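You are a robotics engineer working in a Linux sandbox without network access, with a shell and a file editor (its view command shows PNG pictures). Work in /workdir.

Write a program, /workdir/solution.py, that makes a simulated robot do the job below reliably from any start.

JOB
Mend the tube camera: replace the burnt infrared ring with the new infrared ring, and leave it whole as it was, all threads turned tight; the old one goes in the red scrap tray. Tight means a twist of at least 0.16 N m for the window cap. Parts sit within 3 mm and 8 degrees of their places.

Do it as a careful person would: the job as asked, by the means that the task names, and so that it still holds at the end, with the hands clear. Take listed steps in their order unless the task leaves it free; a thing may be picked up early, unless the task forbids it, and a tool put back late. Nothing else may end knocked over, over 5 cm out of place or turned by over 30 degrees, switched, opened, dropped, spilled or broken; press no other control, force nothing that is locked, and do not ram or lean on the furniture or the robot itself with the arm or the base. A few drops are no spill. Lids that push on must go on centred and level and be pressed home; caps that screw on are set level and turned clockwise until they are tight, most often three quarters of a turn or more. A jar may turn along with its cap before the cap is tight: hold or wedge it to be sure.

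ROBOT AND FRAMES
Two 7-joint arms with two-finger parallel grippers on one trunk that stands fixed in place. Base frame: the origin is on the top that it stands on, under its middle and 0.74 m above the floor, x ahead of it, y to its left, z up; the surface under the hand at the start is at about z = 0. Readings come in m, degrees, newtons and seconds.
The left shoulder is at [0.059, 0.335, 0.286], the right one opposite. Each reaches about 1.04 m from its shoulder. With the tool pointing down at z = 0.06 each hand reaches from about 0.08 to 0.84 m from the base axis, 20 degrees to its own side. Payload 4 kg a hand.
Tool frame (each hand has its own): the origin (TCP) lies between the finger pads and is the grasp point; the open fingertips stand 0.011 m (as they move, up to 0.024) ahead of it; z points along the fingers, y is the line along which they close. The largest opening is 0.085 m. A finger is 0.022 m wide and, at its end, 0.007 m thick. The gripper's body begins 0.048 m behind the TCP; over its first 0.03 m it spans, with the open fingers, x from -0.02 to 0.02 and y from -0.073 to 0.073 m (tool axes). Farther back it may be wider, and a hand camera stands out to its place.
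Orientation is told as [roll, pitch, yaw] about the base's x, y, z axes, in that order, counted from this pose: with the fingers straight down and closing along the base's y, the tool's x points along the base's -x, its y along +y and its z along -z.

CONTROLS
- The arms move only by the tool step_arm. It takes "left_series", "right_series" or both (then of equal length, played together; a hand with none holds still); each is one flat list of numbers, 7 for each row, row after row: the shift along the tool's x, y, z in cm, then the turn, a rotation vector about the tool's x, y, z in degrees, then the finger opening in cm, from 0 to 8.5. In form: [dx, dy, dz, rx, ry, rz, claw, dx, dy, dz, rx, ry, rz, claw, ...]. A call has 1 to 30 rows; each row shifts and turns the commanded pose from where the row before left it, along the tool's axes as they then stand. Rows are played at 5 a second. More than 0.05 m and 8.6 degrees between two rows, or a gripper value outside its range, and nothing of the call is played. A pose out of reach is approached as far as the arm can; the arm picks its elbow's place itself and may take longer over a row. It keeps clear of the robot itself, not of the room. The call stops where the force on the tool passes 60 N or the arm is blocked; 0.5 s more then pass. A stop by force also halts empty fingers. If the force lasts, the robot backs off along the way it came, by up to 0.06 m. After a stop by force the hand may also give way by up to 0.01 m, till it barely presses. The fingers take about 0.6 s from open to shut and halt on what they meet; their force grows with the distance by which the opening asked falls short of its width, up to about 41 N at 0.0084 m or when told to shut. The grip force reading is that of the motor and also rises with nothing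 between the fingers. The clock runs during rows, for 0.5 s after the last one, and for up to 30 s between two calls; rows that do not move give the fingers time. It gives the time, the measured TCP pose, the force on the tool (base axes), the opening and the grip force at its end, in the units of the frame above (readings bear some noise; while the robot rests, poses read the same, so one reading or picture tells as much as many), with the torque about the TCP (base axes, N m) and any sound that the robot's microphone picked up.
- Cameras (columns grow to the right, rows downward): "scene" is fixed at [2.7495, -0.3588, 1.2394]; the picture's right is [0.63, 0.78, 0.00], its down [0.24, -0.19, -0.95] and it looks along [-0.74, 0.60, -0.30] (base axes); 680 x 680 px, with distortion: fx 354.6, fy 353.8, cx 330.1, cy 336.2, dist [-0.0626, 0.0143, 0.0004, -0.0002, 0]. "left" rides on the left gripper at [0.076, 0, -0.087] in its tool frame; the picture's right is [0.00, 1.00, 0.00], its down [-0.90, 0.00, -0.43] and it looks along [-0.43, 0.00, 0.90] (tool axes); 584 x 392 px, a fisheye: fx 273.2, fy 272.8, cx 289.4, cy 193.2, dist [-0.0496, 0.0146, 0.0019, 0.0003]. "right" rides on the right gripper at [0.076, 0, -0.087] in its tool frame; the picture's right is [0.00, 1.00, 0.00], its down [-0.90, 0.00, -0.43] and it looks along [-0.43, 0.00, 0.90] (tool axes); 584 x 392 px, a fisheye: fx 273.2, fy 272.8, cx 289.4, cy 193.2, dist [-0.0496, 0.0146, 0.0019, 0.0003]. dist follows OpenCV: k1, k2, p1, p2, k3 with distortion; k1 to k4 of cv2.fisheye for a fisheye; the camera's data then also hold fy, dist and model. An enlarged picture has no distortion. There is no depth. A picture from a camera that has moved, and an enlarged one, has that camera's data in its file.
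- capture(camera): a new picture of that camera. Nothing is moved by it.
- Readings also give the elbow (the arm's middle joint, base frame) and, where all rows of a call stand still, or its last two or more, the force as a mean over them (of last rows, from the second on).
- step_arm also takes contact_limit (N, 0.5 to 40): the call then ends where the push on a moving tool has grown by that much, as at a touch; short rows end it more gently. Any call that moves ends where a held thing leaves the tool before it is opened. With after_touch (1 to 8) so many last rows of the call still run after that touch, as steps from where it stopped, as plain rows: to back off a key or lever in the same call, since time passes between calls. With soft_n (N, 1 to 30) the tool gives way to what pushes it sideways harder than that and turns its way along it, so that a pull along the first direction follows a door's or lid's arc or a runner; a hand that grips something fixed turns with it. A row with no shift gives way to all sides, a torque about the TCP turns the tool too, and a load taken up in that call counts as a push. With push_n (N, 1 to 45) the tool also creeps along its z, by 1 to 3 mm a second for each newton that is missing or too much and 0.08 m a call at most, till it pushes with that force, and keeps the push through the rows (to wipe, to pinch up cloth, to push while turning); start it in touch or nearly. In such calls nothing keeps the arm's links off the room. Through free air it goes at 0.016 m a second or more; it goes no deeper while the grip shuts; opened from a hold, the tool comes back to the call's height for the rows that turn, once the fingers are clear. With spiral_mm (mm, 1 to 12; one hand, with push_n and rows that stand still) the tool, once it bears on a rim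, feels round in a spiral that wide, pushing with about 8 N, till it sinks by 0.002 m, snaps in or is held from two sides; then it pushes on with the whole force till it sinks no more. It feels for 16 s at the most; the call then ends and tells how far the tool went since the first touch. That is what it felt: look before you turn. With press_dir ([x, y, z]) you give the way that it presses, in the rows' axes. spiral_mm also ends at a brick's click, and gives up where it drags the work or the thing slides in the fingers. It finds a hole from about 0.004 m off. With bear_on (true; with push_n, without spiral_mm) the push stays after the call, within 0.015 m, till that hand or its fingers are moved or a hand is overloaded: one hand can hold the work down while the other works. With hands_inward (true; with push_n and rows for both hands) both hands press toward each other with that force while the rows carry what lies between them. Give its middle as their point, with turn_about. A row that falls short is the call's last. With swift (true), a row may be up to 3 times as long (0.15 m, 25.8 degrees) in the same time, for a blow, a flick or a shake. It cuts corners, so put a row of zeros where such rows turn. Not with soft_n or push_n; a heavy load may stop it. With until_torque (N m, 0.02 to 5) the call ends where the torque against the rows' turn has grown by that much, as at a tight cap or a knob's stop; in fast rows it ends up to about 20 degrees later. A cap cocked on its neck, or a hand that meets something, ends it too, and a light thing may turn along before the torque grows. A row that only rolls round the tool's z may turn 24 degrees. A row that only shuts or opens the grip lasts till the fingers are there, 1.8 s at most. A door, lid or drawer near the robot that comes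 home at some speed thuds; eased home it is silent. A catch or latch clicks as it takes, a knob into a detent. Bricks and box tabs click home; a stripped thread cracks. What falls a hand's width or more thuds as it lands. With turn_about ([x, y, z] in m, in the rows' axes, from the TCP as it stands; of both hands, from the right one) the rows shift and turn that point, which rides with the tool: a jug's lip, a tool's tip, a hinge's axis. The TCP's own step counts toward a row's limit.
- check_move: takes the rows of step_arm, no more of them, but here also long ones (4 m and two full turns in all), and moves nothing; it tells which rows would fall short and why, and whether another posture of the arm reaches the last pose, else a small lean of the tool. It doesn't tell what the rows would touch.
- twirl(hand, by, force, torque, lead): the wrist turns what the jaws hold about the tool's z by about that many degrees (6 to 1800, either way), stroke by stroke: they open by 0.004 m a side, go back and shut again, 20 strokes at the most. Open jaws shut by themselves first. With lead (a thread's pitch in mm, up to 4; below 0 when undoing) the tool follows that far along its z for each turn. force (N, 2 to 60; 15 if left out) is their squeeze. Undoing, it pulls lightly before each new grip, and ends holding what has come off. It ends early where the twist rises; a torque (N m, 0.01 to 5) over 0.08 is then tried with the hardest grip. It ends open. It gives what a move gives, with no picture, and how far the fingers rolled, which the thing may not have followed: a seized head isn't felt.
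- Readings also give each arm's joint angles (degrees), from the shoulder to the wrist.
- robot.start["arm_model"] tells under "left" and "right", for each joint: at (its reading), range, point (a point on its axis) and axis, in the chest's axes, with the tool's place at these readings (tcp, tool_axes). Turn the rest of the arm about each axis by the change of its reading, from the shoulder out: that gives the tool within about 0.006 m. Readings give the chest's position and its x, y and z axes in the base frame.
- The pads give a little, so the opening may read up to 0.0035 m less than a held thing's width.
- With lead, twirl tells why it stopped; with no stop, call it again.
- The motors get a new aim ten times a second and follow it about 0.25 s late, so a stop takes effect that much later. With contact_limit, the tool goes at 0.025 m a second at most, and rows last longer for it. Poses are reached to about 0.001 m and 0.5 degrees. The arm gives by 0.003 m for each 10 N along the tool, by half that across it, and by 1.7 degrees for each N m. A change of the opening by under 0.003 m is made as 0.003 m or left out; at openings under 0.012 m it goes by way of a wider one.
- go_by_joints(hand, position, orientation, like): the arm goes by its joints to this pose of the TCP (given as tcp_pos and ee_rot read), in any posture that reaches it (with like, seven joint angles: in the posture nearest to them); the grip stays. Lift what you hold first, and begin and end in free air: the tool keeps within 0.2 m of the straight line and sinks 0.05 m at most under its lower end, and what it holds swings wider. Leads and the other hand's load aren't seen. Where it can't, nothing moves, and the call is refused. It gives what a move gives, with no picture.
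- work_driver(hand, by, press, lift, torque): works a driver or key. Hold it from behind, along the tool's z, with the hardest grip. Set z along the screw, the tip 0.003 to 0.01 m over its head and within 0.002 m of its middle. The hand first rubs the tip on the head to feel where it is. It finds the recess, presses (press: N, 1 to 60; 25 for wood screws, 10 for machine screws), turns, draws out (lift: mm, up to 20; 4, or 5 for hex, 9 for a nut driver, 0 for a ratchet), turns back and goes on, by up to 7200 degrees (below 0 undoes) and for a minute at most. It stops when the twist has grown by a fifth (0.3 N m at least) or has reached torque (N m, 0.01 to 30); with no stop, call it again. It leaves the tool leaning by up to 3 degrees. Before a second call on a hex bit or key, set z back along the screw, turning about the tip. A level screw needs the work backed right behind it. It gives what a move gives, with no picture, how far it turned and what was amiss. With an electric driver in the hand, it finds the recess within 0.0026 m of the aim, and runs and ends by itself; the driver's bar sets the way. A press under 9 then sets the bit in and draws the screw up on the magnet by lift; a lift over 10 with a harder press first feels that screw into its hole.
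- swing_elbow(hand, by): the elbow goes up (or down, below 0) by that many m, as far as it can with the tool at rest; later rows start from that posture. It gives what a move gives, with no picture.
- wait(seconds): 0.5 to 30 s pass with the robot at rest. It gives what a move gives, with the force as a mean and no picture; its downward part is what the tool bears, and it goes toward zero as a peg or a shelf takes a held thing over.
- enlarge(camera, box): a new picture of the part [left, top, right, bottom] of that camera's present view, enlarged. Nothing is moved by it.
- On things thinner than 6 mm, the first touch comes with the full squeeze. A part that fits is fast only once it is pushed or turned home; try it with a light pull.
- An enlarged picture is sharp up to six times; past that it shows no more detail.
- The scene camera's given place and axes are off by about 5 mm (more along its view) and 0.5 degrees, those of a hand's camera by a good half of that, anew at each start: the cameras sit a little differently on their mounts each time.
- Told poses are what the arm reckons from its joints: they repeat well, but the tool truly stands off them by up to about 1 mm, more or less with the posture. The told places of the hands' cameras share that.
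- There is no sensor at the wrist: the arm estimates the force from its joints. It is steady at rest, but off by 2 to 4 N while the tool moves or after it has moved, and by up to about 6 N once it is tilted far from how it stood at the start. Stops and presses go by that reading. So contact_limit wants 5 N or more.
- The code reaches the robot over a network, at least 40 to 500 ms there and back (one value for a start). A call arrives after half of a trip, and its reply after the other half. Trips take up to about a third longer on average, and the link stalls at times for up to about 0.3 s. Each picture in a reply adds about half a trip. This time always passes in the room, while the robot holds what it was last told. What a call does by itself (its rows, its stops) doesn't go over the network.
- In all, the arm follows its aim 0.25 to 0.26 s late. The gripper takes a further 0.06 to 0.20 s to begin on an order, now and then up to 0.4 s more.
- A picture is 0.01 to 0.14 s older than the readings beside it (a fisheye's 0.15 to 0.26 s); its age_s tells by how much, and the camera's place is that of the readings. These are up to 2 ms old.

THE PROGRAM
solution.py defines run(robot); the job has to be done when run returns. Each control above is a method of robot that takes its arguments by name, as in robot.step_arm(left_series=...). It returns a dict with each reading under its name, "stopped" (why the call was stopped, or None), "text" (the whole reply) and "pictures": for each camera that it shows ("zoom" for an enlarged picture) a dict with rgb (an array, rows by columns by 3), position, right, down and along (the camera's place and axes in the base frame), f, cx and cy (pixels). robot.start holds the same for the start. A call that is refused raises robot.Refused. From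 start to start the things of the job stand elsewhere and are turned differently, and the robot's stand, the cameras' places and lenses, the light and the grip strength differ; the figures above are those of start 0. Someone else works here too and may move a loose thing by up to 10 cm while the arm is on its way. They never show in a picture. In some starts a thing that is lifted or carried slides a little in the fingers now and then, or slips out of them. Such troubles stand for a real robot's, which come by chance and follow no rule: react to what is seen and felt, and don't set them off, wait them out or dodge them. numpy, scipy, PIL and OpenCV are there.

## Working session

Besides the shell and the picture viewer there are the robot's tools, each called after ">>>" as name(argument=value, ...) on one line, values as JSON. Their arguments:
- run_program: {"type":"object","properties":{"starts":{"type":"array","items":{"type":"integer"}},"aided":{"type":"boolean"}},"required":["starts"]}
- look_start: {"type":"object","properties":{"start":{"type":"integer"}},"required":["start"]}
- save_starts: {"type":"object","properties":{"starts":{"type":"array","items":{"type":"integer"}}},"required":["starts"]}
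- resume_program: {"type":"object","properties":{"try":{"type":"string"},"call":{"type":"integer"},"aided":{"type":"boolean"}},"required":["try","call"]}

Start 0 reads:
time: 0.0
left_tcp_pos: [0.4044, 0.2194, 0.3147]
left_ee_rot: [0.0, 0.0, 0.0]
left_ft_force: [0.0, 0.0, 0.0]
left_ft_torque: [0.0, 0.0, 0.0]
left_grip_width: 0.0853
left_grasp_force: 0.0
left_joint angles: [-6.5, 9.5, -28.4, 95.9, 4.7, 75.7, 157.2]
left_elbow: [0.1259, 0.3438, 0.7011]
right_tcp_pos: [0.4534, -0.0792, 0.3025]
right_ee_rot: [0.0, -0.1, -0.1]
right_ft_force: [0.0, 0.0, 0.0]
right_ft_torque: [0.0, 0.0, 0.0]
right_grip_width: 0.0853
right_grasp_force: 0.0
right_joint angles: [18.7, 23.7, -21.1, 79.0, 8.6, 78.7, 140.0]
right_elbow: [0.2199, -0.2821, 0.6721]
chest position: [0.0, -0.0001, 0.2859]
chest axes: [[1.0, -0.0004, 0.0], [0.0004, 1.0, 0.0], [0.0, 0.0, 1.0]]
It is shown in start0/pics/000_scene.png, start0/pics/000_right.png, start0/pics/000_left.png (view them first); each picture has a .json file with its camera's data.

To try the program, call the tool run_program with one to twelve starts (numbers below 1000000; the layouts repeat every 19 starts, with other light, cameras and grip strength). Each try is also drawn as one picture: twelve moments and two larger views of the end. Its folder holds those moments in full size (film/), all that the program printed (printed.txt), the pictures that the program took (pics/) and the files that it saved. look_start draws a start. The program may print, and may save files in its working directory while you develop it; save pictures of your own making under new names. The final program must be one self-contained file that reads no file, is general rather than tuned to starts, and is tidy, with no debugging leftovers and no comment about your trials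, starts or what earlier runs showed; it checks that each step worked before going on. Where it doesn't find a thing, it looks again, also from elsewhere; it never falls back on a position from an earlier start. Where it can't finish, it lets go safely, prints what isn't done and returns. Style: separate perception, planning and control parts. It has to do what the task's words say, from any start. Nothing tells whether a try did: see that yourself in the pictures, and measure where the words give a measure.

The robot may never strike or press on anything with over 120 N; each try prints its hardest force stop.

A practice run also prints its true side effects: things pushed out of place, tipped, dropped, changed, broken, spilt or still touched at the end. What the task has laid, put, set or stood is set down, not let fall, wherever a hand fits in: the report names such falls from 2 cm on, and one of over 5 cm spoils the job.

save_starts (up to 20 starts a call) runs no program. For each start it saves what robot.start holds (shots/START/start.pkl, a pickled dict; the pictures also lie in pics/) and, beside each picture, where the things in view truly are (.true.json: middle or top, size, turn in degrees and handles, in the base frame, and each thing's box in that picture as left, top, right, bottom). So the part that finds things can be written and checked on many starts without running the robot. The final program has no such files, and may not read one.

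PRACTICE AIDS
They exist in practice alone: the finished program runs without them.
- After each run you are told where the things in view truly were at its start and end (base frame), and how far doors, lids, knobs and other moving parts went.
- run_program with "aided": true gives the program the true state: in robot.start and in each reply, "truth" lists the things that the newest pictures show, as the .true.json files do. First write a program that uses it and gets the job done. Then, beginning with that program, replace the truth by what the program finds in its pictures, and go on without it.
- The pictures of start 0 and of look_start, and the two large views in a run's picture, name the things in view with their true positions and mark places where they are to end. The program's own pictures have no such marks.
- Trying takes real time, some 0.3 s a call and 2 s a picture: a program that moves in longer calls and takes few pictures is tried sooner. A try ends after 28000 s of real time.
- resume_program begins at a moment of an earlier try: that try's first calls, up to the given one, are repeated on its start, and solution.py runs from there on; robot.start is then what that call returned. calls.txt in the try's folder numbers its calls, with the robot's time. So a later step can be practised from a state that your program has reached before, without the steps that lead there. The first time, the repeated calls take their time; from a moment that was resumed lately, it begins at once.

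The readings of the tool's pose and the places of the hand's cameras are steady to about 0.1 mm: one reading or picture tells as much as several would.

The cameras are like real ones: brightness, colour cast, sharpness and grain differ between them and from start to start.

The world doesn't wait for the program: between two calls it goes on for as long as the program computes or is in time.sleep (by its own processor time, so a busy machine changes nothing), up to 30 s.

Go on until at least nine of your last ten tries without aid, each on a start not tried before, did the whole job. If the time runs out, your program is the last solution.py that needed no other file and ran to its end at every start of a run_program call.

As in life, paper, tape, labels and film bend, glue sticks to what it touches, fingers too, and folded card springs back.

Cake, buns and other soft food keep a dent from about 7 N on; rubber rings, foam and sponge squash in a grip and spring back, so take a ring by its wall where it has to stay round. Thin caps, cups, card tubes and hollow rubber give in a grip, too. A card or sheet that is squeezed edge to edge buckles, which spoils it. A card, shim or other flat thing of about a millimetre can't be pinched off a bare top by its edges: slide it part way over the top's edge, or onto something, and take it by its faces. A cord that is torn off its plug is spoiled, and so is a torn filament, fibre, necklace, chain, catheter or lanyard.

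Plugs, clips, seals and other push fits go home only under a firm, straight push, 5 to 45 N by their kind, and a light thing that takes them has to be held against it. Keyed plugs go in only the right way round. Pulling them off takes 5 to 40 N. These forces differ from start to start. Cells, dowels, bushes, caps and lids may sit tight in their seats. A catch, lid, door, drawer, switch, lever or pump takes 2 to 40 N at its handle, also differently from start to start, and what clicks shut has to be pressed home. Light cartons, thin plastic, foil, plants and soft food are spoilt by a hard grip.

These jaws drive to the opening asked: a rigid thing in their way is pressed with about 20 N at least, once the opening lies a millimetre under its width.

```bash
cd /workdir; ls -laR . | head -50; cat start0/pics/*.json; nproc; free -g; python3 -c "import cv2, scipy, numpy; print(cv2.__version__, scipy.__version__, numpy.__version__)"; python3 --version
```

```text
.:
total 16
drwxr-xr-x  4 agent agent 4096 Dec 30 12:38 .
drwxr-xr-x 22 root  root  4096 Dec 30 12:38 ..
drwxr-xr-x  2 agent agent 4096 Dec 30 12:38 pics
drwxr-xr-x  3 agent agent 4096 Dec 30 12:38 start0

./pics:
total 8
drwxr-xr-x 2 agent agent 4096 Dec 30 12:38 .
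drwxr-xr-x 4 agent agent 4096 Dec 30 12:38 ..

./start0:
total 12
drwxr-xr-x 3 agent agent 4096 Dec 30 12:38 .
drwxr-xr-x 4 agent agent 4096 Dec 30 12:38 ..
drwxr-xr-x 2 agent agent 4096 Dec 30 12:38 pics

./start0/pics:
total 1368
drwxr-xr-x 2 agent agent   4096 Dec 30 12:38 .
drwxr-xr-x 3 agent agent   4096 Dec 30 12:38 ..
-rw-r--r-- 1 agent agent    271 Jan  1  1970 000_left.json
-rw-r--r-- 1 agent agent 301445 Jan  1  1970 000_left.png
-rw-r--r-- 1 agent agent    273 Jan  1  1970 000_right.json
-rw-r--r-- 1 agent agent 345719 Jan  1  1970 000_right.png
-rw-r--r-- 1 agent agent    274 Jan  1  1970 000_scene.json
-rw-r--r-- 1 agent agent 725839 Jan  1  1970 000_scene.png
{"position": [0.3279, 0.2193, 0.4012], "right": [0.0009, 1.0, 0.0007], "down": [0.9024, -0.0011, 0.4309], "along": [0.4309, 0.0003, -0.9024], "f": 273.2, "cx": 289.4, "cy": 193.2, "fy": 272.8, "dist": [-0.0496, 0.0146, 0.0019, 0.0003], "model": "fisheye", "age_s": 0.244}{"position": [0.3775, -0.0782, 0.3887], "right": [0.0026, 1.0, 0.0007], "down": [0.9015, -0.0026, 0.4328], "along": [0.4328, -0.0005, -0.9015], "f": 273.2, "cx": 289.4, "cy": 193.2, "fy": 272.8, "dist": [-0.0496, 0.0146, 0.0019, 0.0003], "model": "fisheye", "age_s": 0.212}{"position": [2.7495, -0.3588, 1.2394], "right": [0.6299, 0.7767, 0.0], "down": [0.2365, -0.1918, -0.9525], "along": [-0.7398, 0.6, -0.3045], "f": 354.6, "cx": 330.1, "cy": 336.2, "fy": 353.8, "dist": [-0.0626, 0.0143, 0.0004, -0.0002, 0], "model": "radial", "age_s": 0.079}2
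               total        used        free      shared  buff/cache   available
Mem:               3           0           3           0           0           3
Swap:              0           0           0
4.12.0 1.16.1 2.3.5
Python 3.13.15
```

View /workdir/start0/pics/000_scene.png

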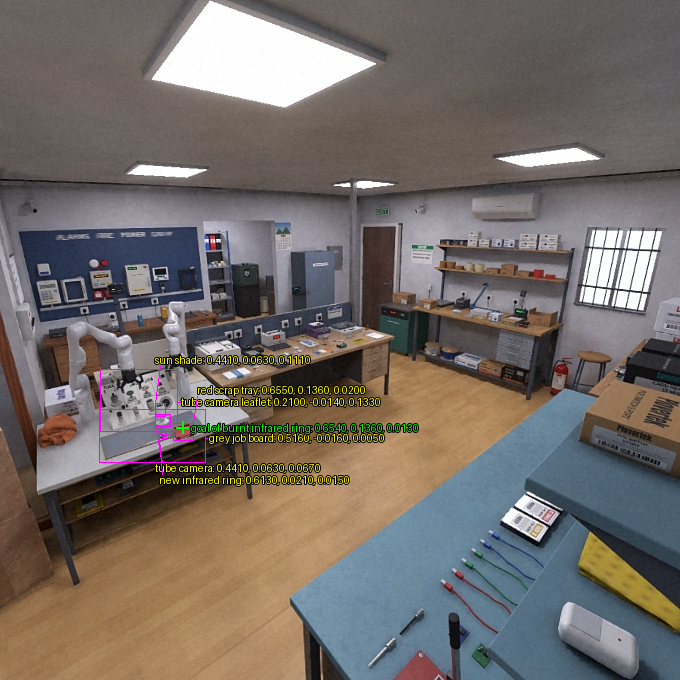

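View /workdir/start0/pics/000_right.png

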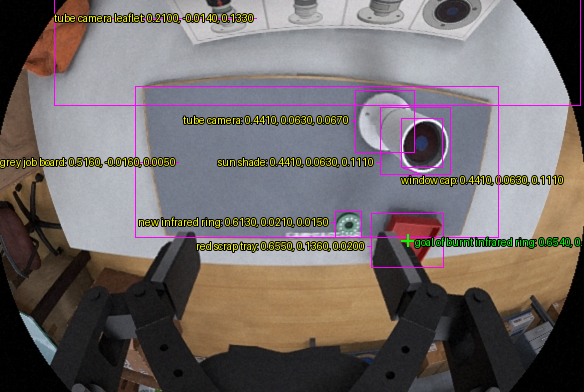

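View /workdir/start0/pics/000_left.png

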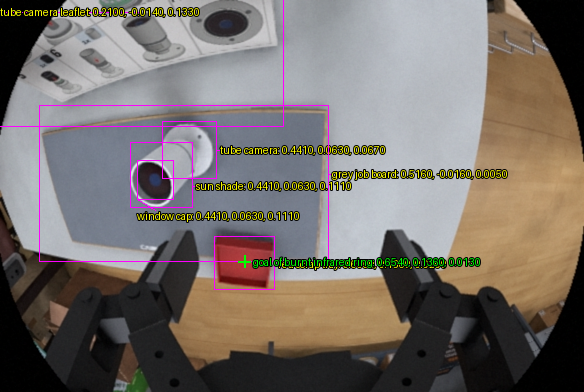

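>>> save_starts(starts=[0,1,2,3,4,5,6,7,8,9,10,11,12,13,14,15,16,17,18])

```text
shots/0: start.pkl, pics/000_scene.true.json, pics/000_right.true.json, pics/000_left.true.json
shots/1: start.pkl, pics/000_scene.true.json, pics/000_right.true.json, pics/000_left.true.json
shots/2: start.pkl, pics/000_scene.true.json, pics/000_right.true.json, pics/000_left.true.json
shots/3: start.pkl, pics/000_scene.true.json, pics/000_right.true.json, pics/000_left.true.json
shots/4: start.pkl, pics/000_scene.true.json, pics/000_right.true.json, pics/000_left.true.json
shots/5: start.pkl, pics/000_scene.true.json, pics/000_right.true.json, pics/000_left.true.json
shots/6: start.pkl, pics/000_scene.true.json, pics/000_right.true.json, pics/000_left.true.json
shots/7: start.pkl, pics/000_scene.true.json, pics/000_right.true.json, pics/000_left.true.json
shots/8: start.pkl, pics/000_scene.true.json, pics/000_right.true.json, pics/000_left.true.json
shots/9: start.pkl, pics/000_scene.true.json, pics/000_right.true.json, pics/000_left.true.json
shots/10: start.pkl, pics/000_scene.true.json, pics/000_right.true.json, pics/000_left.true.json
shots/11: start.pkl, pics/000_scene.true.json, pics/000_right.true.json, pics/000_left.true.json
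shots/12: start.pkl, pics/000_scene.true.json, pics/000_right.true.json, pics/000_left.true.json
shots/13: start.pkl, pics/000_scene.true.json, pics/000_right.true.json, pics/000_left.true.json
shots/14: start.pkl, pics/000_scene.true.json, pics/000_right.true.json, pics/000_left.true.json
shots/15: start.pkl, pics/000_scene.true.json, pics/000_right.true.json, pics/000_left.true.json
shots/16: start.pkl, pics/000_scene.true.json, pics/000_right.true.json, pics/000_left.true.json
shots/17: start.pkl, pics/000_scene.true.json, pics/000_right.true.json, pics/000_left.true.json
shots/18: start.pkl, pics/000_scene.true.json, pics/000_right.true.json, pics/000_left.true.json
```

```bash
cd /workdir; ls; ls shots/0 shots/0/pics; cat shots/0/pics/*right*.true.json
```

```text
pics
shots
start0
shots/0:
pics
start.pkl

shots/0/pics:
000_left.json
000_left.png
000_left.true.json
000_right.json
000_right.png
000_right.true.json
000_scene.json
000_scene.png
000_scene.true.json
{"time_s": 0.0, "things": [{"name": "tube camera", "centre": [0.441, 0.063, 0.067], "size": [0.086, 0.086, 0.116], "yaw": 104.0, "tilt": 0, "foot_top_z": [0.009, 0.125], "box": [355, 90, 414, 152]}, {"name": "new infrared ring", "centre": [0.613, 0.021, 0.015], "size": [0.041, 0.041, 0.011], "yaw": 139.0, "tilt": 0, "foot_top_z": [0.009, 0.02], "box": [335, 211, 361, 237]}, {"name": "window cap", "centre": [0.441, 0.063, 0.111], "size": [0.052, 0.052, 0.043], "yaw": 104.0, "tilt": 0, "foot_top_z": [0.089, 0.132], "box": [401, 118, 442, 167]}, {"name": "sun shade", "centre": [0.441, 0.063, 0.111], "size": [0.059, 0.059, 0.064], "yaw": 104.0, "tilt": 0, "foot_top_z": [0.079, 0.143], "box": [380, 107, 450, 174]}, {"name": "red scrap tray", "top": [0.654, 0.136, 0.013], "size": [0.092, 0.102], "yaw": 82.0}, {"name":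 "grey job board", "centre": [0.516, -0.016, 0.005], "size": [0.58, 0.27, 0.009], "yaw": 89.0, "tilt": 0, "foot_top_z": [0.0, 0.009], "box": [135, 86, 498, 237]}, {"name": "tube camera leaflet", "centre": [0.21, -0.014, 0.133], "size": [0.42, 0.193, 0.265], "yaw": 95.0, "tilt": 0, "foot_top_z": [0.0, 0.265], "box": [54, -73, 580, 105]}, {"name": "red scrap tray", "centre": [0.655, 0.136, 0.02], "size": [0.1, 0.11, 0.022], "yaw": 82.0, "tilt": 8, "foot_top_z": [0.0, 0.039], "box": [371, 213, 443, 267]}]}
```

```bash
cd /workdir; python3 -c "
import json,pickle
for s in range(19):
    seen={}
    for c in ['scene','right','left']:
        for t in json.load(open(f'shots/{s}/pics/000_{c}.true.json'))['things']:
            seen[(t['name'],'top' in t)]=t
    d=pickle.load(open(f'shots/{s}/start.pkl','rb'))
    print('==',s,d['left_tcp_pos'],d['left_ee_rot'],d['right_tcp_pos'],d['right_ee_rot'],d['pictures']['scene']['position'])
    for k,t in seen.items():
        print('   ',t['name'],t.get('centre',t.get('top')),t['size'],t['yaw'],t.get('tilt'),t.get('foot_top_z'))
print(d.keys()); print(d['text']); print(d['arm_model'])
"
```

```text
== 0 [0.4044, 0.2194, 0.3147] [0.0, 0.0, 0.0] [0.4534, -0.0792, 0.3025] [0.0, -0.1, -0.1] [ 2.7495 -0.3588  1.2394]
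    tube camera [0.441, 0.063, 0.067] [0.086, 0.086, 0.116] 104.0 0 [0.009, 0.125]
    new infrared ring [0.613, 0.021, 0.015] [0.041, 0.041, 0.011] 139.0 0 [0.009, 0.02]
    window cap [0.441, 0.063, 0.111] [0.052, 0.052, 0.043] 104.0 0 [0.089, 0.132]
    sun shade [0.441, 0.063, 0.111] [0.059, 0.059, 0.064] 104.0 0 [0.079, 0.143]
    red scrap tray [0.654, 0.136, 0.013] [0.092, 0.102] 82.0 None None
    grey job board [0.516, -0.016, 0.005] [0.58, 0.27, 0.009] 89.0 0 [0.0, 0.009]
    tube camera leaflet [0.21, -0.014, 0.133] [0.42, 0.193, 0.265] 95.0 0 [0.0, 0.265]
    red scrap tray [0.655, 0.136, 0.02] [0.1, 0.11, 0.022] 82.0 8 [0.0, 0.039]
== 1 [0.3594, 0.1091, 0.3788] [0.1, 0.1, -0.1] [0.415, -0.1978, 0.3592] [0.1, 0.0, 0.0] [ 2.3577 -0.5743  1.3505]
    tube camera [0.506, -0.079, 0.067] [0.086, 0.086, 0.116] 62.0 0 [0.009, 0.125]
    new infrared ring [0.404, -0.021, 0.015] [0.041, 0.041, 0.011] 22.0 0 [0.009, 0.02]
    window cap [0.506, -0.079, 0.111] [0.052, 0.052, 0.043] 62.0 0 [0.089, 0.132]
    sun shade [0.506, -0.079, 0.111] [0.059, 0.059, 0.064] 62.0 0 [0.079, 0.143]
    red scrap tray [0.536, 0.1, 0.013] [0.092, 0.102] -96.0 None None
    tube camera leaflet [0.205, -0.012, 0.133] [0.42, 0.193, 0.265] 89.0 0 [0.0, 0.265]
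    red scrap tray [0.536, 0.1, 0.02] [0.1, 0.11, 0.022] -96.0 0 [0.009, 0.031]
    grey job board [0.516, -0.025, 0.005] [0.58, 0.27, 0.009] 88.0 0 [0.0, 0.009]
== 2 [0.3403, 0.1598, 0.3633] [0.0, 0.0, 0.0] [0.4173, -0.1935, 0.3336] [0.1, -0.1, 0.0] [-0.0863  0.0116  0.813 ]
    tube camera [0.468, -0.016, 0.067] [0.086, 0.086, 0.116] 51.0 0 [0.009, 0.125]
    new infrared ring [0.651, 0.058, 0.015] [0.041, 0.041, 0.011] -6.0 0 [0.009, 0.02]
    window cap [0.468, -0.016, 0.111] [0.052, 0.052, 0.043] 51.0 0 [0.089, 0.132]
    sun shade [0.468, -0.016, 0.111] [0.059, 0.059, 0.064] 51.0 0 [0.079, 0.143]
    red scrap tray [0.546, 0.117, 0.013] [0.092, 0.102] 91.0 None None
    tube camera leaflet [0.219, -0.066, 0.133] [0.42, 0.193, 0.265] 85.0 0 [0.0, 0.265]
    grey job board [0.519, -0.112, 0.005] [0.58, 0.27, 0.009] 91.0 0 [0.0, 0.009]
    red scrap tray [0.546, 0.117, 0.02] [0.1, 0.11, 0.022] 91.0 0 [0.009, 0.031]
== 3 [0.4175, 0.1922, 0.3355] [-0.1, -0.1, 0.0] [0.4153, -0.1975, 0.3542] [0.1, -0.1, 0.0] [ 2.2064 -0.6608  1.223 ]
    tube camera [0.552, -0.047, 0.067] [0.086, 0.086, 0.116] 38.0 0 [0.009, 0.125]
    new infrared ring [0.536, 0.107, 0.015] [0.041, 0.041, 0.011] 73.0 0 [0.009, 0.02]
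    window cap [0.552, -0.047, 0.111] [0.052, 0.052, 0.043] 38.0 0 [0.089, 0.132]
    sun shade [0.552, -0.047, 0.111] [0.059, 0.059, 0.064] 38.0 0 [0.079, 0.143]
    red scrap tray [0.545, 0.198, 0.013] [0.092, 0.102] 90.0 None None
    red scrap tray [0.545, 0.198, 0.02] [0.1, 0.11, 0.022] 90.0 0 [0.009, 0.031]
    tube camera leaflet [0.218, -0.019, 0.133] [0.42, 0.193, 0.265] 90.0 0 [0.0, 0.265]
    grey job board [0.515, -0.03, 0.005] [0.58, 0.27, 0.009] 90.0 0 [0.0, 0.009]
== 4 [0.4247, 0.175, 0.3709] [0.0, 0.0, -0.1] [0.4267, -0.1716, 0.3715] [0.1, -0.1, -0.1] [-0.0763 -0.0045  0.8262]
    tube camera [0.491, -0.067, 0.067] [0.086, 0.086, 0.116] 98.0 0 [0.009, 0.125]
    new infrared ring [0.483, 0.079, 0.015] [0.041, 0.041, 0.011] -149.0 0 [0.009, 0.02]
    window cap [0.491, -0.067, 0.111] [0.052, 0.052, 0.043] 98.0 0 [0.089, 0.132]
    sun shade [0.491, -0.067, 0.111] [0.059, 0.059, 0.064] 98.0 0 [0.079, 0.143]
    red scrap tray [0.52, 0.184, 0.013] [0.092, 0.102] 90.0 None None
    red scrap tray [0.52, 0.184, 0.02] [0.1, 0.11, 0.022] 90.0 0 [0.009, 0.031]
    grey job board [0.491, -0.045, 0.005] [0.58, 0.27, 0.009] 90.0 0 [0.0, 0.009]
    tube camera leaflet [0.196, -0.015, 0.133] [0.42, 0.193, 0.265] 93.0 0 [0.0, 0.265]
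== 5 [0.438, 0.1395, 0.2972] [0.0, 0.0, 0.0] [0.4252, -0.1754, 0.3292] [0.0, 0.0, 0.0] [ 2.0693 -0.6171  1.4105]
    tube camera [0.528, -0.066, 0.067] [0.086, 0.086, 0.116] 120.0 0 [0.009, 0.125]
    new infrared ring [0.614, 0.115, 0.015] [0.041, 0.041, 0.011] 47.0 0 [0.009, 0.02]
    window cap [0.528, -0.066, 0.111] [0.052, 0.052, 0.043] 120.0 0 [0.089, 0.132]
    sun shade [0.528, -0.066, 0.111] [0.059, 0.059, 0.064] 120.0 0 [0.079, 0.143]
    red scrap tray [0.589, 0.226, 0.013] [0.092, 0.102] -78.0 None None
    grey job board [0.515, 0.011, 0.005] [0.58, 0.27, 0.009] 93.0 0 [0.0, 0.009]
    red scrap tray [0.589, 0.226, 0.02] [0.1, 0.11, 0.022] -78.0 0 [0.009, 0.031]
    tube camera leaflet [0.202, -0.016, 0.133] [0.42, 0.193, 0.265] 103.0 0 [0.0, 0.265]
== 6 [0.5074, 0.3683, 0.2836] [0.0, 0.0, 0.0] [0.3693, -0.0718, 0.3836] [0.0, 0.0, 0.0] [ 0.817 -0.74   1.293]
    tube camera [0.463, 0.05, 0.067] [0.086, 0.086, 0.116] 107.0 0 [0.009, 0.125]
    new infrared ring [0.563, 0.079, 0.015] [0.041, 0.041, 0.011] 145.0 0 [0.009, 0.02]
    window cap [0.463, 0.05, 0.111] [0.052, 0.052, 0.043] 107.0 0 [0.089, 0.132]
    sun shade [0.463, 0.05, 0.111] [0.059, 0.059, 0.064] 107.0 0 [0.079, 0.143]
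    red scrap tray [0.583, 0.195, 0.013] [0.092, 0.102] -106.0 None None
    red scrap tray [0.583, 0.195, 0.02] [0.1, 0.11, 0.022] -106.0 0 [0.009, 0.031]
    tube camera leaflet [0.211, 0.021, 0.133] [0.42, 0.193, 0.265] 79.0 0 [0.0, 0.265]
    grey job board [0.507, -0.026, 0.005] [0.58, 0.27, 0.009] 89.0 0 [0.0, 0.009]
== 7 [0.3604, 0.1083, 0.3795] [-0.1, 0.0, 0.0] [0.4189, -0.1904, 0.3695] [-0.1, -0.1, 0.0] [ 1.8082 -0.7772  1.1426]
    tube camera [0.602, -0.065, 0.067] [0.086, 0.086, 0.116] 89.0 0 [0.009, 0.125]
    new infrared ring [0.521, 0.126, 0.015] [0.041, 0.041, 0.011] 28.0 0 [0.009, 0.02]
    window cap [0.602, -0.065, 0.111] [0.052, 0.052, 0.043] 89.0 0 [0.089, 0.132]
    sun shade [0.602, -0.065, 0.111] [0.059, 0.059, 0.064] 89.0 0 [0.079, 0.143]
    red scrap tray [0.44, -0.018, 0.013] [0.092, 0.102] -165.0 None None
    tube camera leaflet [0.203, 0.029, 0.133] [0.42, 0.193, 0.265] 86.0 0 [0.0, 0.265]
    red scrap tray [0.44, -0.018, 0.02] [0.1, 0.11, 0.022] -165.0 0 [0.009, 0.031]
    grey job board [0.534, -0.034, 0.005] [0.58, 0.27, 0.009] 91.0 0 [0.0, 0.009]
== 8 [0.4204, 0.1857, 0.2958] [0.0, 0.0, -0.1] [0.4248, -0.1756, 0.362] [0.0, -0.1, 0.1] [ 1.4207 -0.7065  1.5966]
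    tube camera [0.498, -0.057, 0.067] [0.086, 0.086, 0.116] 104.0 0 [0.009, 0.125]
    new infrared ring [0.649, 0.025, 0.015] [0.041, 0.041, 0.011] 134.0 0 [0.009, 0.02]
    window cap [0.498, -0.057, 0.111] [0.052, 0.052, 0.043] 104.0 0 [0.089, 0.132]
    sun shade [0.498, -0.057, 0.111] [0.059, 0.059, 0.064] 104.0 0 [0.079, 0.143]
    red scrap tray [0.489, 0.08, 0.013] [0.092, 0.102] -28.0 None None
    red scrap tray [0.489, 0.08, 0.02] [0.1, 0.11, 0.022] -28.0 0 [0.009, 0.031]
    tube camera leaflet [0.229, 0.016, 0.133] [0.42, 0.193, 0.265] 74.0 0 [0.0, 0.265]
    grey job board [0.537, -0.008, 0.005] [0.58, 0.27, 0.009] 90.0 0 [0.0, 0.009]
== 9 [0.422, 0.1826, 0.3592] [0.0, 0.1, 0.0] [0.4185, -0.1909, 0.3855] [0.0, 0.0, -0.1] [ 1.3293 -0.7893  1.3294]
    tube camera [0.51, -0.062, 0.067] [0.086, 0.086, 0.116] 121.0 0 [0.009, 0.125]
    new infrared ring [0.453, 0.062, 0.015] [0.041, 0.041, 0.011] -151.0 0 [0.009, 0.02]
    window cap [0.51, -0.062, 0.111] [0.052, 0.052, 0.043] 121.0 0 [0.089, 0.132]
    sun shade [0.51, -0.062, 0.111] [0.059, 0.059, 0.064] 121.0 0 [0.079, 0.143]
    red scrap tray [0.636, 0.095, 0.013] [0.092, 0.102] -149.0 None None
    tube camera leaflet [0.266, 0.017, 0.133] [0.42, 0.193, 0.265] 85.0 0 [0.0, 0.265]
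    red scrap tray [0.636, 0.095, 0.02] [0.1, 0.11, 0.022] -149.0 0 [0.009, 0.031]
    grey job board [0.54, -0.001, 0.005] [0.58, 0.27, 0.009] 90.0 0 [0.0, 0.009]
== 10 [0.3651, 0.0881, 0.392] [0.0, -0.1, -0.2] [0.4201, -0.1876, 0.3331] [0.1, -0.1, -0.1] [ 2.3954 -0.5681  1.3106]
    tube camera [0.546, -0.062, 0.067] [0.086, 0.086, 0.116] 92.0 0 [0.009, 0.125]
    new infrared ring [0.543, 0.121, 0.015] [0.041, 0.041, 0.011] -79.0 0 [0.009, 0.02]
    window cap [0.546, -0.062, 0.111] [0.052, 0.052, 0.043] 92.0 0 [0.089, 0.132]
    sun shade [0.546, -0.062, 0.111] [0.059, 0.059, 0.064] 92.0 0 [0.079, 0.143]
    red scrap tray [0.446, 0.06, 0.013] [0.092, 0.102] 81.0 None None
    tube camera leaflet [0.199, -0.039, 0.133] [0.42, 0.193, 0.265] 83.0 0 [0.0, 0.265]
    grey job board [0.522, -0.015, 0.005] [0.58, 0.27, 0.009] 91.0 0 [0.0, 0.009]
    red scrap tray [0.446, 0.06, 0.02] [0.1, 0.11, 0.022] 81.0 0 [0.009, 0.031]
== 11 [0.4421, 0.1276, 0.3111] [0.1, -0.1, -0.3] [0.4795, -0.2574, 0.3277] [0.0, 0.0, -0.3] [ 2.1233 -0.7116  1.3778]
    tube camera [0.478, -0.058, 0.067] [0.086, 0.086, 0.116] 98.0 0 [0.009, 0.125]
    new infrared ring [0.612, 0.116, 0.015] [0.041, 0.041, 0.011] -120.0 0 [0.009, 0.02]
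    window cap [0.478, -0.058, 0.111] [0.052, 0.052, 0.043] 98.0 0 [0.089, 0.132]
    sun shade [0.478, -0.058, 0.111] [0.059, 0.059, 0.064] 98.0 0 [0.079, 0.143]
    red scrap tray [0.525, 0.208, 0.013] [0.092, 0.102] 90.0 None None
    red scrap tray [0.525, 0.208, 0.02] [0.1, 0.11, 0.022] 90.0 0 [0.009, 0.031]
    grey job board [0.494, -0.02, 0.005] [0.58, 0.27, 0.009] 90.0 0 [0.0, 0.009]
    tube camera leaflet [0.219, -0.023, 0.133] [0.42, 0.193, 0.265] 91.0 0 [0.0, 0.265]
== 12 [0.3605, 0.1041, 0.3864] [0.0, 0.0, -0.4] [0.42, -0.1868, 0.3317] [0.1, -0.1, 0.0] [ 0.8301 -0.8158  1.1215]
    tube camera [0.584, -0.064, 0.067] [0.086, 0.086, 0.116] 84.0 0 [0.009, 0.125]
    new infrared ring [0.648, 0.058, 0.015] [0.041, 0.041, 0.011] -61.0 0 [0.009, 0.02]
    window cap [0.584, -0.064, 0.111] [0.052, 0.052, 0.043] 84.0 0 [0.089, 0.132]
    sun shade [0.584, -0.064, 0.111] [0.059, 0.059, 0.064] 84.0 0 [0.079, 0.143]
    red scrap tray [0.576, 0.209, 0.013] [0.092, 0.102] 89.0 None None
    tube camera leaflet [0.218, 0.005, 0.133] [0.42, 0.193, 0.265] 80.0 0 [0.0, 0.265]
    grey job board [0.542, -0.018, 0.005] [0.58, 0.27, 0.009] 89.0 0 [0.0, 0.009]
    red scrap tray [0.576, 0.209, 0.02] [0.1, 0.11, 0.022] 89.0 0 [0.009, 0.031]
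== 13 [0.4243, 0.1771, 0.3117] [0.0, 0.0, -0.1] [0.4169, -0.1947, 0.3548] [0.0, -0.1, -0.1] [ 1.8026 -0.686   1.5381]
    tube camera [0.443, -0.063, 0.067] [0.086, 0.086, 0.116] 142.0 0 [0.009, 0.125]
    new infrared ring [0.454, 0.074, 0.015] [0.041, 0.041, 0.011] -153.0 0 [0.009, 0.02]
    window cap [0.443, -0.063, 0.111] [0.052, 0.052, 0.043] 142.0 0 [0.089, 0.132]
    sun shade [0.443, -0.063, 0.111] [0.059, 0.059, 0.064] 142.0 0 [0.079, 0.143]
    red scrap tray [0.558, 0.147, 0.013] [0.092, 0.102] -100.0 None None
    red scrap tray [0.558, 0.147, 0.02] [0.1, 0.11, 0.022] -100.0 0 [0.009, 0.031]
    tube camera leaflet [0.232, 0.019, 0.133] [0.42, 0.193, 0.265] 88.0 0 [0.0, 0.265]
    grey job board [0.493, -0.034, 0.005] [0.58, 0.27, 0.009] 90.0 0 [0.0, 0.009]
== 14 [0.4472, 0.1089, 0.3135] [0.0, -0.1, 0.0] [0.4556, -0.2967, 0.3287] [0.1, -0.1, -0.1] [ 1.5321 -0.8555  1.4583]
    tube camera [0.605, -0.136, 0.067] [0.086, 0.086, 0.116] 107.0 0 [0.009, 0.125]
    new infrared ring [0.623, -0.034, 0.015] [0.041, 0.041, 0.011] -166.0 0 [0.009, 0.02]
    window cap [0.605, -0.136, 0.111] [0.052, 0.052, 0.043] 107.0 0 [0.089, 0.132]
    sun shade [0.605, -0.136, 0.111] [0.059, 0.059, 0.064] 107.0 0 [0.079, 0.143]
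    red scrap tray [0.509, -0.011, 0.013] [0.092, 0.102] 109.0 None None
    red scrap tray [0.509, -0.011, 0.02] [0.1, 0.11, 0.022] 109.0 0 [0.009, 0.031]
    tube camera leaflet [0.215, -0.028, 0.133] [0.42, 0.193, 0.265] 94.0 0 [0.0, 0.265]
    grey job board [0.532, -0.13, 0.005] [0.58, 0.27, 0.009] 92.0 0 [0.0, 0.009]
== 15 [0.416, 0.1959, 0.3023] [0.0, 0.0, -0.1] [0.4977, -0.2193, 0.2854] [0.0, -0.1, -0.1] [ 1.0037 -0.7968  1.4353]
    tube camera [0.456, -0.052, 0.067] [0.086, 0.086, 0.116] 94.0 0 [0.009, 0.125]
    new infrared ring [0.448, 0.094, 0.015] [0.041, 0.041, 0.011] 167.0 0 [0.009, 0.02]
    window cap [0.456, -0.052, 0.111] [0.052, 0.052, 0.043] 94.0 0 [0.089, 0.132]
    sun shade [0.456, -0.052, 0.111] [0.059, 0.059, 0.064] 94.0 0 [0.079, 0.143]
    red scrap tray [0.585, 0.19, 0.013] [0.092, 0.102] -126.0 None None
    red scrap tray [0.585, 0.19, 0.02] [0.1, 0.11, 0.022] -126.0 0 [0.009, 0.031]
    grey job board [0.512, -0.028, 0.005] [0.58, 0.27, 0.009] 89.0 0 [0.0, 0.009]
    tube camera leaflet [0.219, 0.02, 0.133] [0.42, 0.193, 0.265] 78.0 0 [0.0, 0.265]
== 16 [0.3619, 0.1006, 0.3514] [0.1, 0.0, -0.1] [0.417, -0.1948, 0.3777] [0.1, -0.1, -0.1] [ 1.3495 -0.7904  1.3755]
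    tube camera [0.479, -0.064, 0.067] [0.086, 0.086, 0.116] 134.0 0 [0.009, 0.125]
    new infrared ring [0.629, 0.068, 0.015] [0.041, 0.041, 0.011] -125.0 0 [0.009, 0.02]
    window cap [0.479, -0.064, 0.111] [0.052, 0.052, 0.043] 134.0 0 [0.089, 0.132]
    sun shade [0.479, -0.064, 0.111] [0.059, 0.059, 0.064] 134.0 0 [0.079, 0.143]
    red scrap tray [0.47, 0.084, 0.013] [0.092, 0.102] 140.0 None None
    tube camera leaflet [0.203, -0.036, 0.133] [0.42, 0.193, 0.265] 93.0 0 [0.0, 0.265]
    red scrap tray [0.47, 0.084, 0.02] [0.1, 0.11, 0.022] 140.0 0 [0.009, 0.031]
    grey job board [0.522, 0.001, 0.005] [0.58, 0.27, 0.009] 89.0 0 [0.0, 0.009]
== 17 [0.5385, 0.0722, 0.3106] [-0.1, 0.0, 0.0] [0.3661, -0.2797, 0.329] [0.1, -0.1, -0.2] [ 1.7377 -0.8384  1.3337]
    tube camera [0.455, -0.157, 0.067] [0.086, 0.086, 0.116] 49.0 0 [0.009, 0.125]
    new infrared ring [0.639, 0.078, 0.015] [0.041, 0.041, 0.011] 158.0 0 [0.009, 0.02]
    window cap [0.455, -0.157, 0.111] [0.052, 0.052, 0.043] 49.0 0 [0.089, 0.132]
    sun shade [0.455, -0.157, 0.111] [0.059, 0.059, 0.064] 49.0 0 [0.079, 0.143]
    red scrap tray [0.497, 0.031, 0.013] [0.092, 0.102] 93.0 None None
    red scrap tray [0.497, 0.031, 0.02] [0.1, 0.11, 0.022] 93.0 0 [0.009, 0.031]
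    grey job board [0.53, -0.129, 0.005] [0.58, 0.27, 0.009] 88.0 0 [0.0, 0.009]
    tube camera leaflet [0.233, -0.033, 0.133] [0.42, 0.193, 0.265] 100.0 0 [0.0, 0.265]
== 18 [0.4398, 0.134, 0.3321] [0.0, 0.0, 0.0] [0.4059, -0.217, 0.3621] [0.0, -0.1, -0.1] [ 1.6563 -0.724   1.5839]
    tube camera [0.541, -0.046, 0.067] [0.086, 0.086, 0.116] 71.0 0 [0.009, 0.125]
    new infrared ring [0.646, 0.083, 0.015] [0.041, 0.041, 0.011] 142.0 0 [0.009, 0.02]
    window cap [0.541, -0.046, 0.111] [0.052, 0.052, 0.043] 71.0 0 [0.089, 0.132]
    sun shade [0.541, -0.046, 0.111] [0.059, 0.059, 0.064] 71.0 0 [0.079, 0.143]
    red scrap tray [0.497, 0.153, 0.013] [0.092, 0.102] -92.0 None None
    red scrap tray [0.497, 0.153, 0.02] [0.1, 0.11, 0.022] -92.0 0 [0.009, 0.031]
    tube camera leaflet [0.208, -0.001, 0.133] [0.42, 0.193, 0.265] 79.0 0 [0.0, 0.265]
    grey job board [0.515, -0.03, 0.005] [0.58, 0.27, 0.009] 90.0 0 [0.0, 0.009]
dict_keys(['stopped', 'text', 'time', 'left_tcp_pos', 'left_ee_rot', 'left_ft_force', 'left_ft_torque', 'left_grip_width', 'left_grasp_force', 'left_joint angles', 'left_elbow', 'right_tcp_pos', 'right_ee_rot', 'right_ft_force', 'right_ft_torque', 'right_grip_width', 'right_grasp_force', 'right_joint angles', 'right_elbow', 'chest position', 'chest axes', 'pictures', 'arm_model'])
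time: 0.0
left_tcp_pos: [0.4398, 0.134, 0.3321]
left_ee_rot: [0.0, 0.0, 0.0]
left_ft_force: [0.0, 0.0, 0.0]
left_ft_torque: [0.0, 0.0, 0.0]
left_grip_width: 0.0853
left_grasp_force: 0.1
left_joint angles: [4.1, 19.2, -32.8, 81.9, 10.4, 82.0, 143.0]
left_elbow: [0.1948, 0.327, 0.684]
right_tcp_pos: [0.4059, -0.217, 0.3621]
right_ee_rot: [0.0, -0.1, -0.1]
right_ft_force: [0.0, 0.0, 0.0]
right_ft_torque: [0.0, 0.0, 0.0]
right_grip_width: 0.0853
right_grasp_force: 0.0
right_joint angles: [-38.3, 26.5, -86.2, 87.4, 26.5, 90.6, 132.8]
right_elbow: [0.1959, -0.4519, 0.6648]
chest position: [0.0, -0.0001, 0.286]
chest axes: [[1.0, 0.0, 0.0], [0.0, 1.0, 0.0], [0.0, 0.0, 1.0]]
{'left': {'at': [4.12, 19.15, -32.84, 81.9, 10.36, 81.97, 143.03], 'range': [[-175.0, 175.0], [-126.0, 126.0], [-175.0, 175.0], [2.0, 145.0], [-175.0, 175.0], [-117.0, 117.0], [-175.0, 175.0]], 'point': [[0.06, 0.33, -0.1283], [0.0604, 0.3354, 0.0], [0.1297, 0.3368, 0.1988], [0.1949, 0.3267, 0.3986], [0.3562, 0.1975, 0.3706], [0.4399, 0.1343, 0.3558], [0.4398, 0.1342, 0.1883]], 'axis': [[0.0, 0.0, -1.0], [0.0718, 0.9974, 0.0], [0.3273, -0.0236, 0.9446], [0.5713, 0.8012, -0.178], [0.7912, -0.5953, -0.1399], [0.6012, 0.7991, 0.0001], [-0.0001, 0.0002, -1.0]], 'slides': [False, False, False, False, False, False, False], 'tcp': [0.4398, 0.1342, 0.0463], 'tool_axes': [[-1.0, -0.0002, 0.0001], [-0.0002, 1.0, 0.0002], [-0.0001, 0.0002, -1.0]]}, 'right': {'at': [-38.29, 26.53, -86.23, 87.38, 26.55, 90.56, 132.76], 'range': [[-175.0, 175.0], [-126.0, 126.0], [-175.0, 175.0], [2.0, 145.0], [-175.0, 175.0], [-117.0, 117.0], [-175.0, 175.0]], 'point': [[0.06, -0.33, -0.1283], [0.0567, -0.3342, 0.0], [0.1265, -0.3975, 0.1883], [0.196, -0.4518, 0.3793], [0.3335, -0.2951, 0.3846], [0.4054, -0.2173, 0.3858], [0.4056, -0.2172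, 0.2183]], 'axis': [[0.0, 0.0, 1.0], [0.6197, 0.7849, 0.0], [-0.3506, 0.2768, -0.8947], [-0.66, 0.6048, 0.4457], [-0.6798, -0.7333, -0.0116], [-0.7333, 0.6799, -0.0013], [-0.0022, -0.0003, 1.0]], 'slides': [False, False, False, False, False, False, False], 'tcp': [0.4059, -0.2171, 0.0763], 'tool_axes': [[-1.0, 0.0013, -0.0022], [0.0013, 1.0, 0.0003], [0.0022, 0.0003, -1.0]]}}
```

```bash
cd /workdir; python3 -c "
import cv2, numpy as np
for name,rng in (('a',range(0,6)),('b',range(6,12)),('c',range(12,19))):
    rows=[np.hstack([cv2.imread(f'shots/{s}/pics/000_{c}.png') if cv2.imread(f'shots/{s}/pics/000_{c}.png').shape[:2]==(392,584) else cv2.resize(cv2.imread(f'shots/{s}/pics/000_{c}.png'),(584,392)) for c in ('right','left')]) for s in rng]
    cv2.imwrite(f'/tmp/m{name}.png',np.vstack(rows[:3]))
    cv2.imwrite(f'/tmp/m{name}2.png',np.vstack(rows[3:]))
import json
for s in range(19):
    d=json.load(open(f'shots/{s}/pics/000_left.json')); print(s,cv2.imread(f'shots/{s}/pics/000_left.png').shape,d)
"
```

```text
0 (392, 584, 3) {'position': [0.3279, 0.2193, 0.4012], 'right': [0.0009, 1.0, 0.0007], 'down': [0.9024, -0.0011, 0.4309], 'along': [0.4309, 0.0003, -0.9024], 'f': 273.2, 'cx': 289.4, 'cy': 193.2, 'fy': 272.8, 'dist': [-0.0496, 0.0146, 0.0019, 0.0003], 'model': 'fisheye', 'age_s': 0.244}
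1 (392, 584, 3) {'position': [0.2832, 0.1094, 0.4656], 'right': [0.0022, 1.0, 0.0022], 'down': [0.9031, -0.0029, 0.4295], 'along': [0.4295, 0.0011, -0.9031], 'f': 273.2, 'cx': 289.4, 'cy': 193.2, 'fy': 272.8, 'dist': [-0.0496, 0.0146, 0.0019, 0.0003], 'model': 'fisheye', 'age_s': 0.186}
2 (392, 584, 3) {'position': [0.2642, 0.1597, 0.4497], 'right': [0.0009, 1.0, -0.0003], 'down': [0.9026, -0.0007, 0.4305], 'along': [0.4305, -0.0007, -0.9026], 'f': 273.2, 'cx': 289.4, 'cy': 193.2, 'fy': 272.8, 'dist': [-0.0496, 0.0146, 0.0019, 0.0003], 'model': 'fisheye', 'age_s': 0.23}
3 (392, 584, 3) {'position': [0.3411, 0.1921, 0.4218], 'right': [-0.0003, 1.0, -0.0015], 'down': [0.9015, 0.0009, 0.4328], 'along': [0.4328, -0.0014, -0.9015], 'f': 273.2, 'cx': 289.4, 'cy': 193.2, 'fy': 272.8, 'dist': [-0.0496, 0.0146, 0.0019, 0.0003], 'model': 'fisheye', 'age_s': 0.202}
4 (392, 584, 3) {'position': [0.3484, 0.1747, 0.4573], 'right': [0.0004, 1.0, 0.0005], 'down': [0.903, -0.0006, 0.4295], 'along': [0.4295, 0.0002, -0.903], 'f': 273.2, 'cx': 289.4, 'cy': 193.2, 'fy': 272.8, 'dist': [-0.0496, 0.0146, 0.0019, 0.0003], 'model': 'fisheye', 'age_s': 0.186}
5 (392, 584, 3) {'position': [0.3618, 0.1395, 0.3835], 'right': [-0.0001, 1.0, 0.0018], 'down': [0.9033, -0.0007, 0.429], 'along': [0.429, 0.0017, -0.9033], 'f': 273.2, 'cx': 289.4, 'cy': 193.2, 'fy': 272.8, 'dist': [-0.0496, 0.0146, 0.0019, 0.0003], 'model': 'fisheye', 'age_s': 0.25}
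6 (392, 584, 3) {'position': [0.431, 0.3684, 0.3698], 'right': [0.0002, 1.0, -0.0004], 'down': [0.9015, -0.0, 0.4328], 'along': [0.4328, -0.0005, -0.9015], 'f': 273.2, 'cx': 289.4, 'cy': 193.2, 'fy': 272.8, 'dist': [-0.0496, 0.0146, 0.0019, 0.0003], 'model': 'fisheye', 'age_s': 0.168}
7 (392, 584, 3) {'position': [0.284, 0.1085, 0.466], 'right': [-0.0036, 1.0, -0.0019], 'down': [0.9021, 0.004, 0.4315], 'along': [0.4315, -0.0002, -0.9021], 'f': 273.2, 'cx': 289.4, 'cy': 193.2, 'fy': 272.8, 'dist': [-0.0496, 0.0146, 0.0019, 0.0003], 'model': 'fisheye', 'age_s': 0.255}
8 (392, 584, 3) {'position': [0.3442, 0.1858, 0.3825], 'right': [0.0016, 1.0, 0.0005], 'down': [0.9031, -0.0017, 0.4295], 'along': [0.4295, -0.0002, -0.9031], 'f': 273.2, 'cx': 289.4, 'cy': 193.2, 'fy': 272.8, 'dist': [-0.0496, 0.0146, 0.0019, 0.0003], 'model': 'fisheye', 'age_s': 0.197}
9 (392, 584, 3) {'position': [0.3457, 0.1828, 0.4456], 'right': [0.0012, 1.0, 0.0009], 'down': [0.9034, -0.0014, 0.4287], 'along': [0.4287, 0.0003, -0.9034], 'f': 273.2, 'cx': 289.4, 'cy': 193.2, 'fy': 272.8, 'dist': [-0.0496, 0.0146, 0.0019, 0.0003], 'model': 'fisheye', 'age_s': 0.245}
10 (392, 584, 3) {'position': [0.2886, 0.0883, 0.4783], 'right': [0.0029, 1.0, -0.0011], 'down': [0.902, -0.0021, 0.4316], 'along': [0.4316, -0.0023, -0.902], 'f': 273.2, 'cx': 289.4, 'cy': 193.2, 'fy': 272.8, 'dist': [-0.0496, 0.0146, 0.0019, 0.0003], 'model': 'fisheye', 'age_s': 0.183}
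11 (392, 584, 3) {'position': [0.3654, 0.1276, 0.3974], 'right': [0.005, 1.0, 0.0028], 'down': [0.9027, -0.0057, 0.4302], 'along': [0.4302, 0.0004, -0.9027], 'f': 273.2, 'cx': 289.4, 'cy': 193.2, 'fy': 272.8, 'dist': [-0.0496, 0.0146, 0.0019, 0.0003], 'model': 'fisheye', 'age_s': 0.195}
12 (392, 584, 3) {'position': [0.2845, 0.1046, 0.4732], 'right': [0.0063, 1.0, 0.0015], 'down': [0.9027, -0.0064, 0.43], 'along': [0.4301, -0.0013, -0.9028], 'f': 273.2, 'cx': 289.4, 'cy': 193.2, 'fy': 272.8, 'dist': [-0.0496, 0.0146, 0.0019, 0.0003], 'model': 'fisheye', 'age_s': 0.186}
13 (392, 584, 3) {'position': [0.3479, 0.1772, 0.3981], 'right': [0.0023, 1.0, -0.0007], 'down': [0.9029, -0.0017, 0.4299], 'along': [0.4299, -0.0017, -0.9029], 'f': 273.2, 'cx': 289.4, 'cy': 193.2, 'fy': 272.8, 'dist': [-0.0496, 0.0146, 0.0019, 0.0003], 'model': 'fisheye', 'age_s': 0.228}
14 (392, 584, 3) {'position': [0.3709, 0.109, 0.3999], 'right': [-0.0004, 1.0, 0.001], 'down': [0.9023, -0.0002, 0.4312], 'along': [0.4312, 0.0011, -0.9023], 'f': 273.2, 'cx': 289.4, 'cy': 193.2, 'fy': 272.8, 'dist': [-0.0496, 0.0146, 0.0019, 0.0003], 'model': 'fisheye', 'age_s': 0.24}
15 (392, 584, 3) {'position': [0.3396, 0.1959, 0.3886], 'right': [0.0006, 1.0, -0.0002], 'down': [0.9023, -0.0005, 0.4311], 'along': [0.4311, -0.0004, -0.9023], 'f': 273.2, 'cx': 289.4, 'cy': 193.2, 'fy': 272.8, 'dist': [-0.0496, 0.0146, 0.0019, 0.0003], 'model': 'fisheye', 'age_s': 0.204}
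16 (392, 584, 3) {'position': [0.2854, 0.1005, 0.438], 'right': [0.0029, 1.0, 0.0037], 'down': [0.9027, -0.0042, 0.4302], 'along': [0.4302, 0.0021, -0.9028], 'f': 273.2, 'cx': 289.4, 'cy': 193.2, 'fy': 272.8, 'dist': [-0.0496, 0.0146, 0.0019, 0.0003], 'model': 'fisheye', 'age_s': 0.213}
17 (392, 584, 3) {'position': [0.462, 0.0724, 0.3971], 'right': [0.0008, 1.0, -0.004], 'down': [0.9025, 0.0009, 0.4307], 'along': [0.4307, -0.004, -0.9025], 'f': 273.2, 'cx': 289.4, 'cy': 193.2, 'fy': 272.8, 'dist': [-0.0496, 0.0146, 0.0019, 0.0003], 'model': 'fisheye', 'age_s': 0.164}
18 (392, 584, 3) {'position': [0.3632, 0.1344, 0.4185], 'right': [0.0001, 1.0, -0.0001], 'down': [0.903, -0.0, 0.4297], 'along': [0.4297, -0.0002, -0.903], 'f': 273.2, 'cx': 289.4, 'cy': 193.2, 'fy': 272.8, 'dist': [-0.0496, 0.0146, 0.0019, 0.0003], 'model': 'fisheye', 'age_s': 0.17}
```

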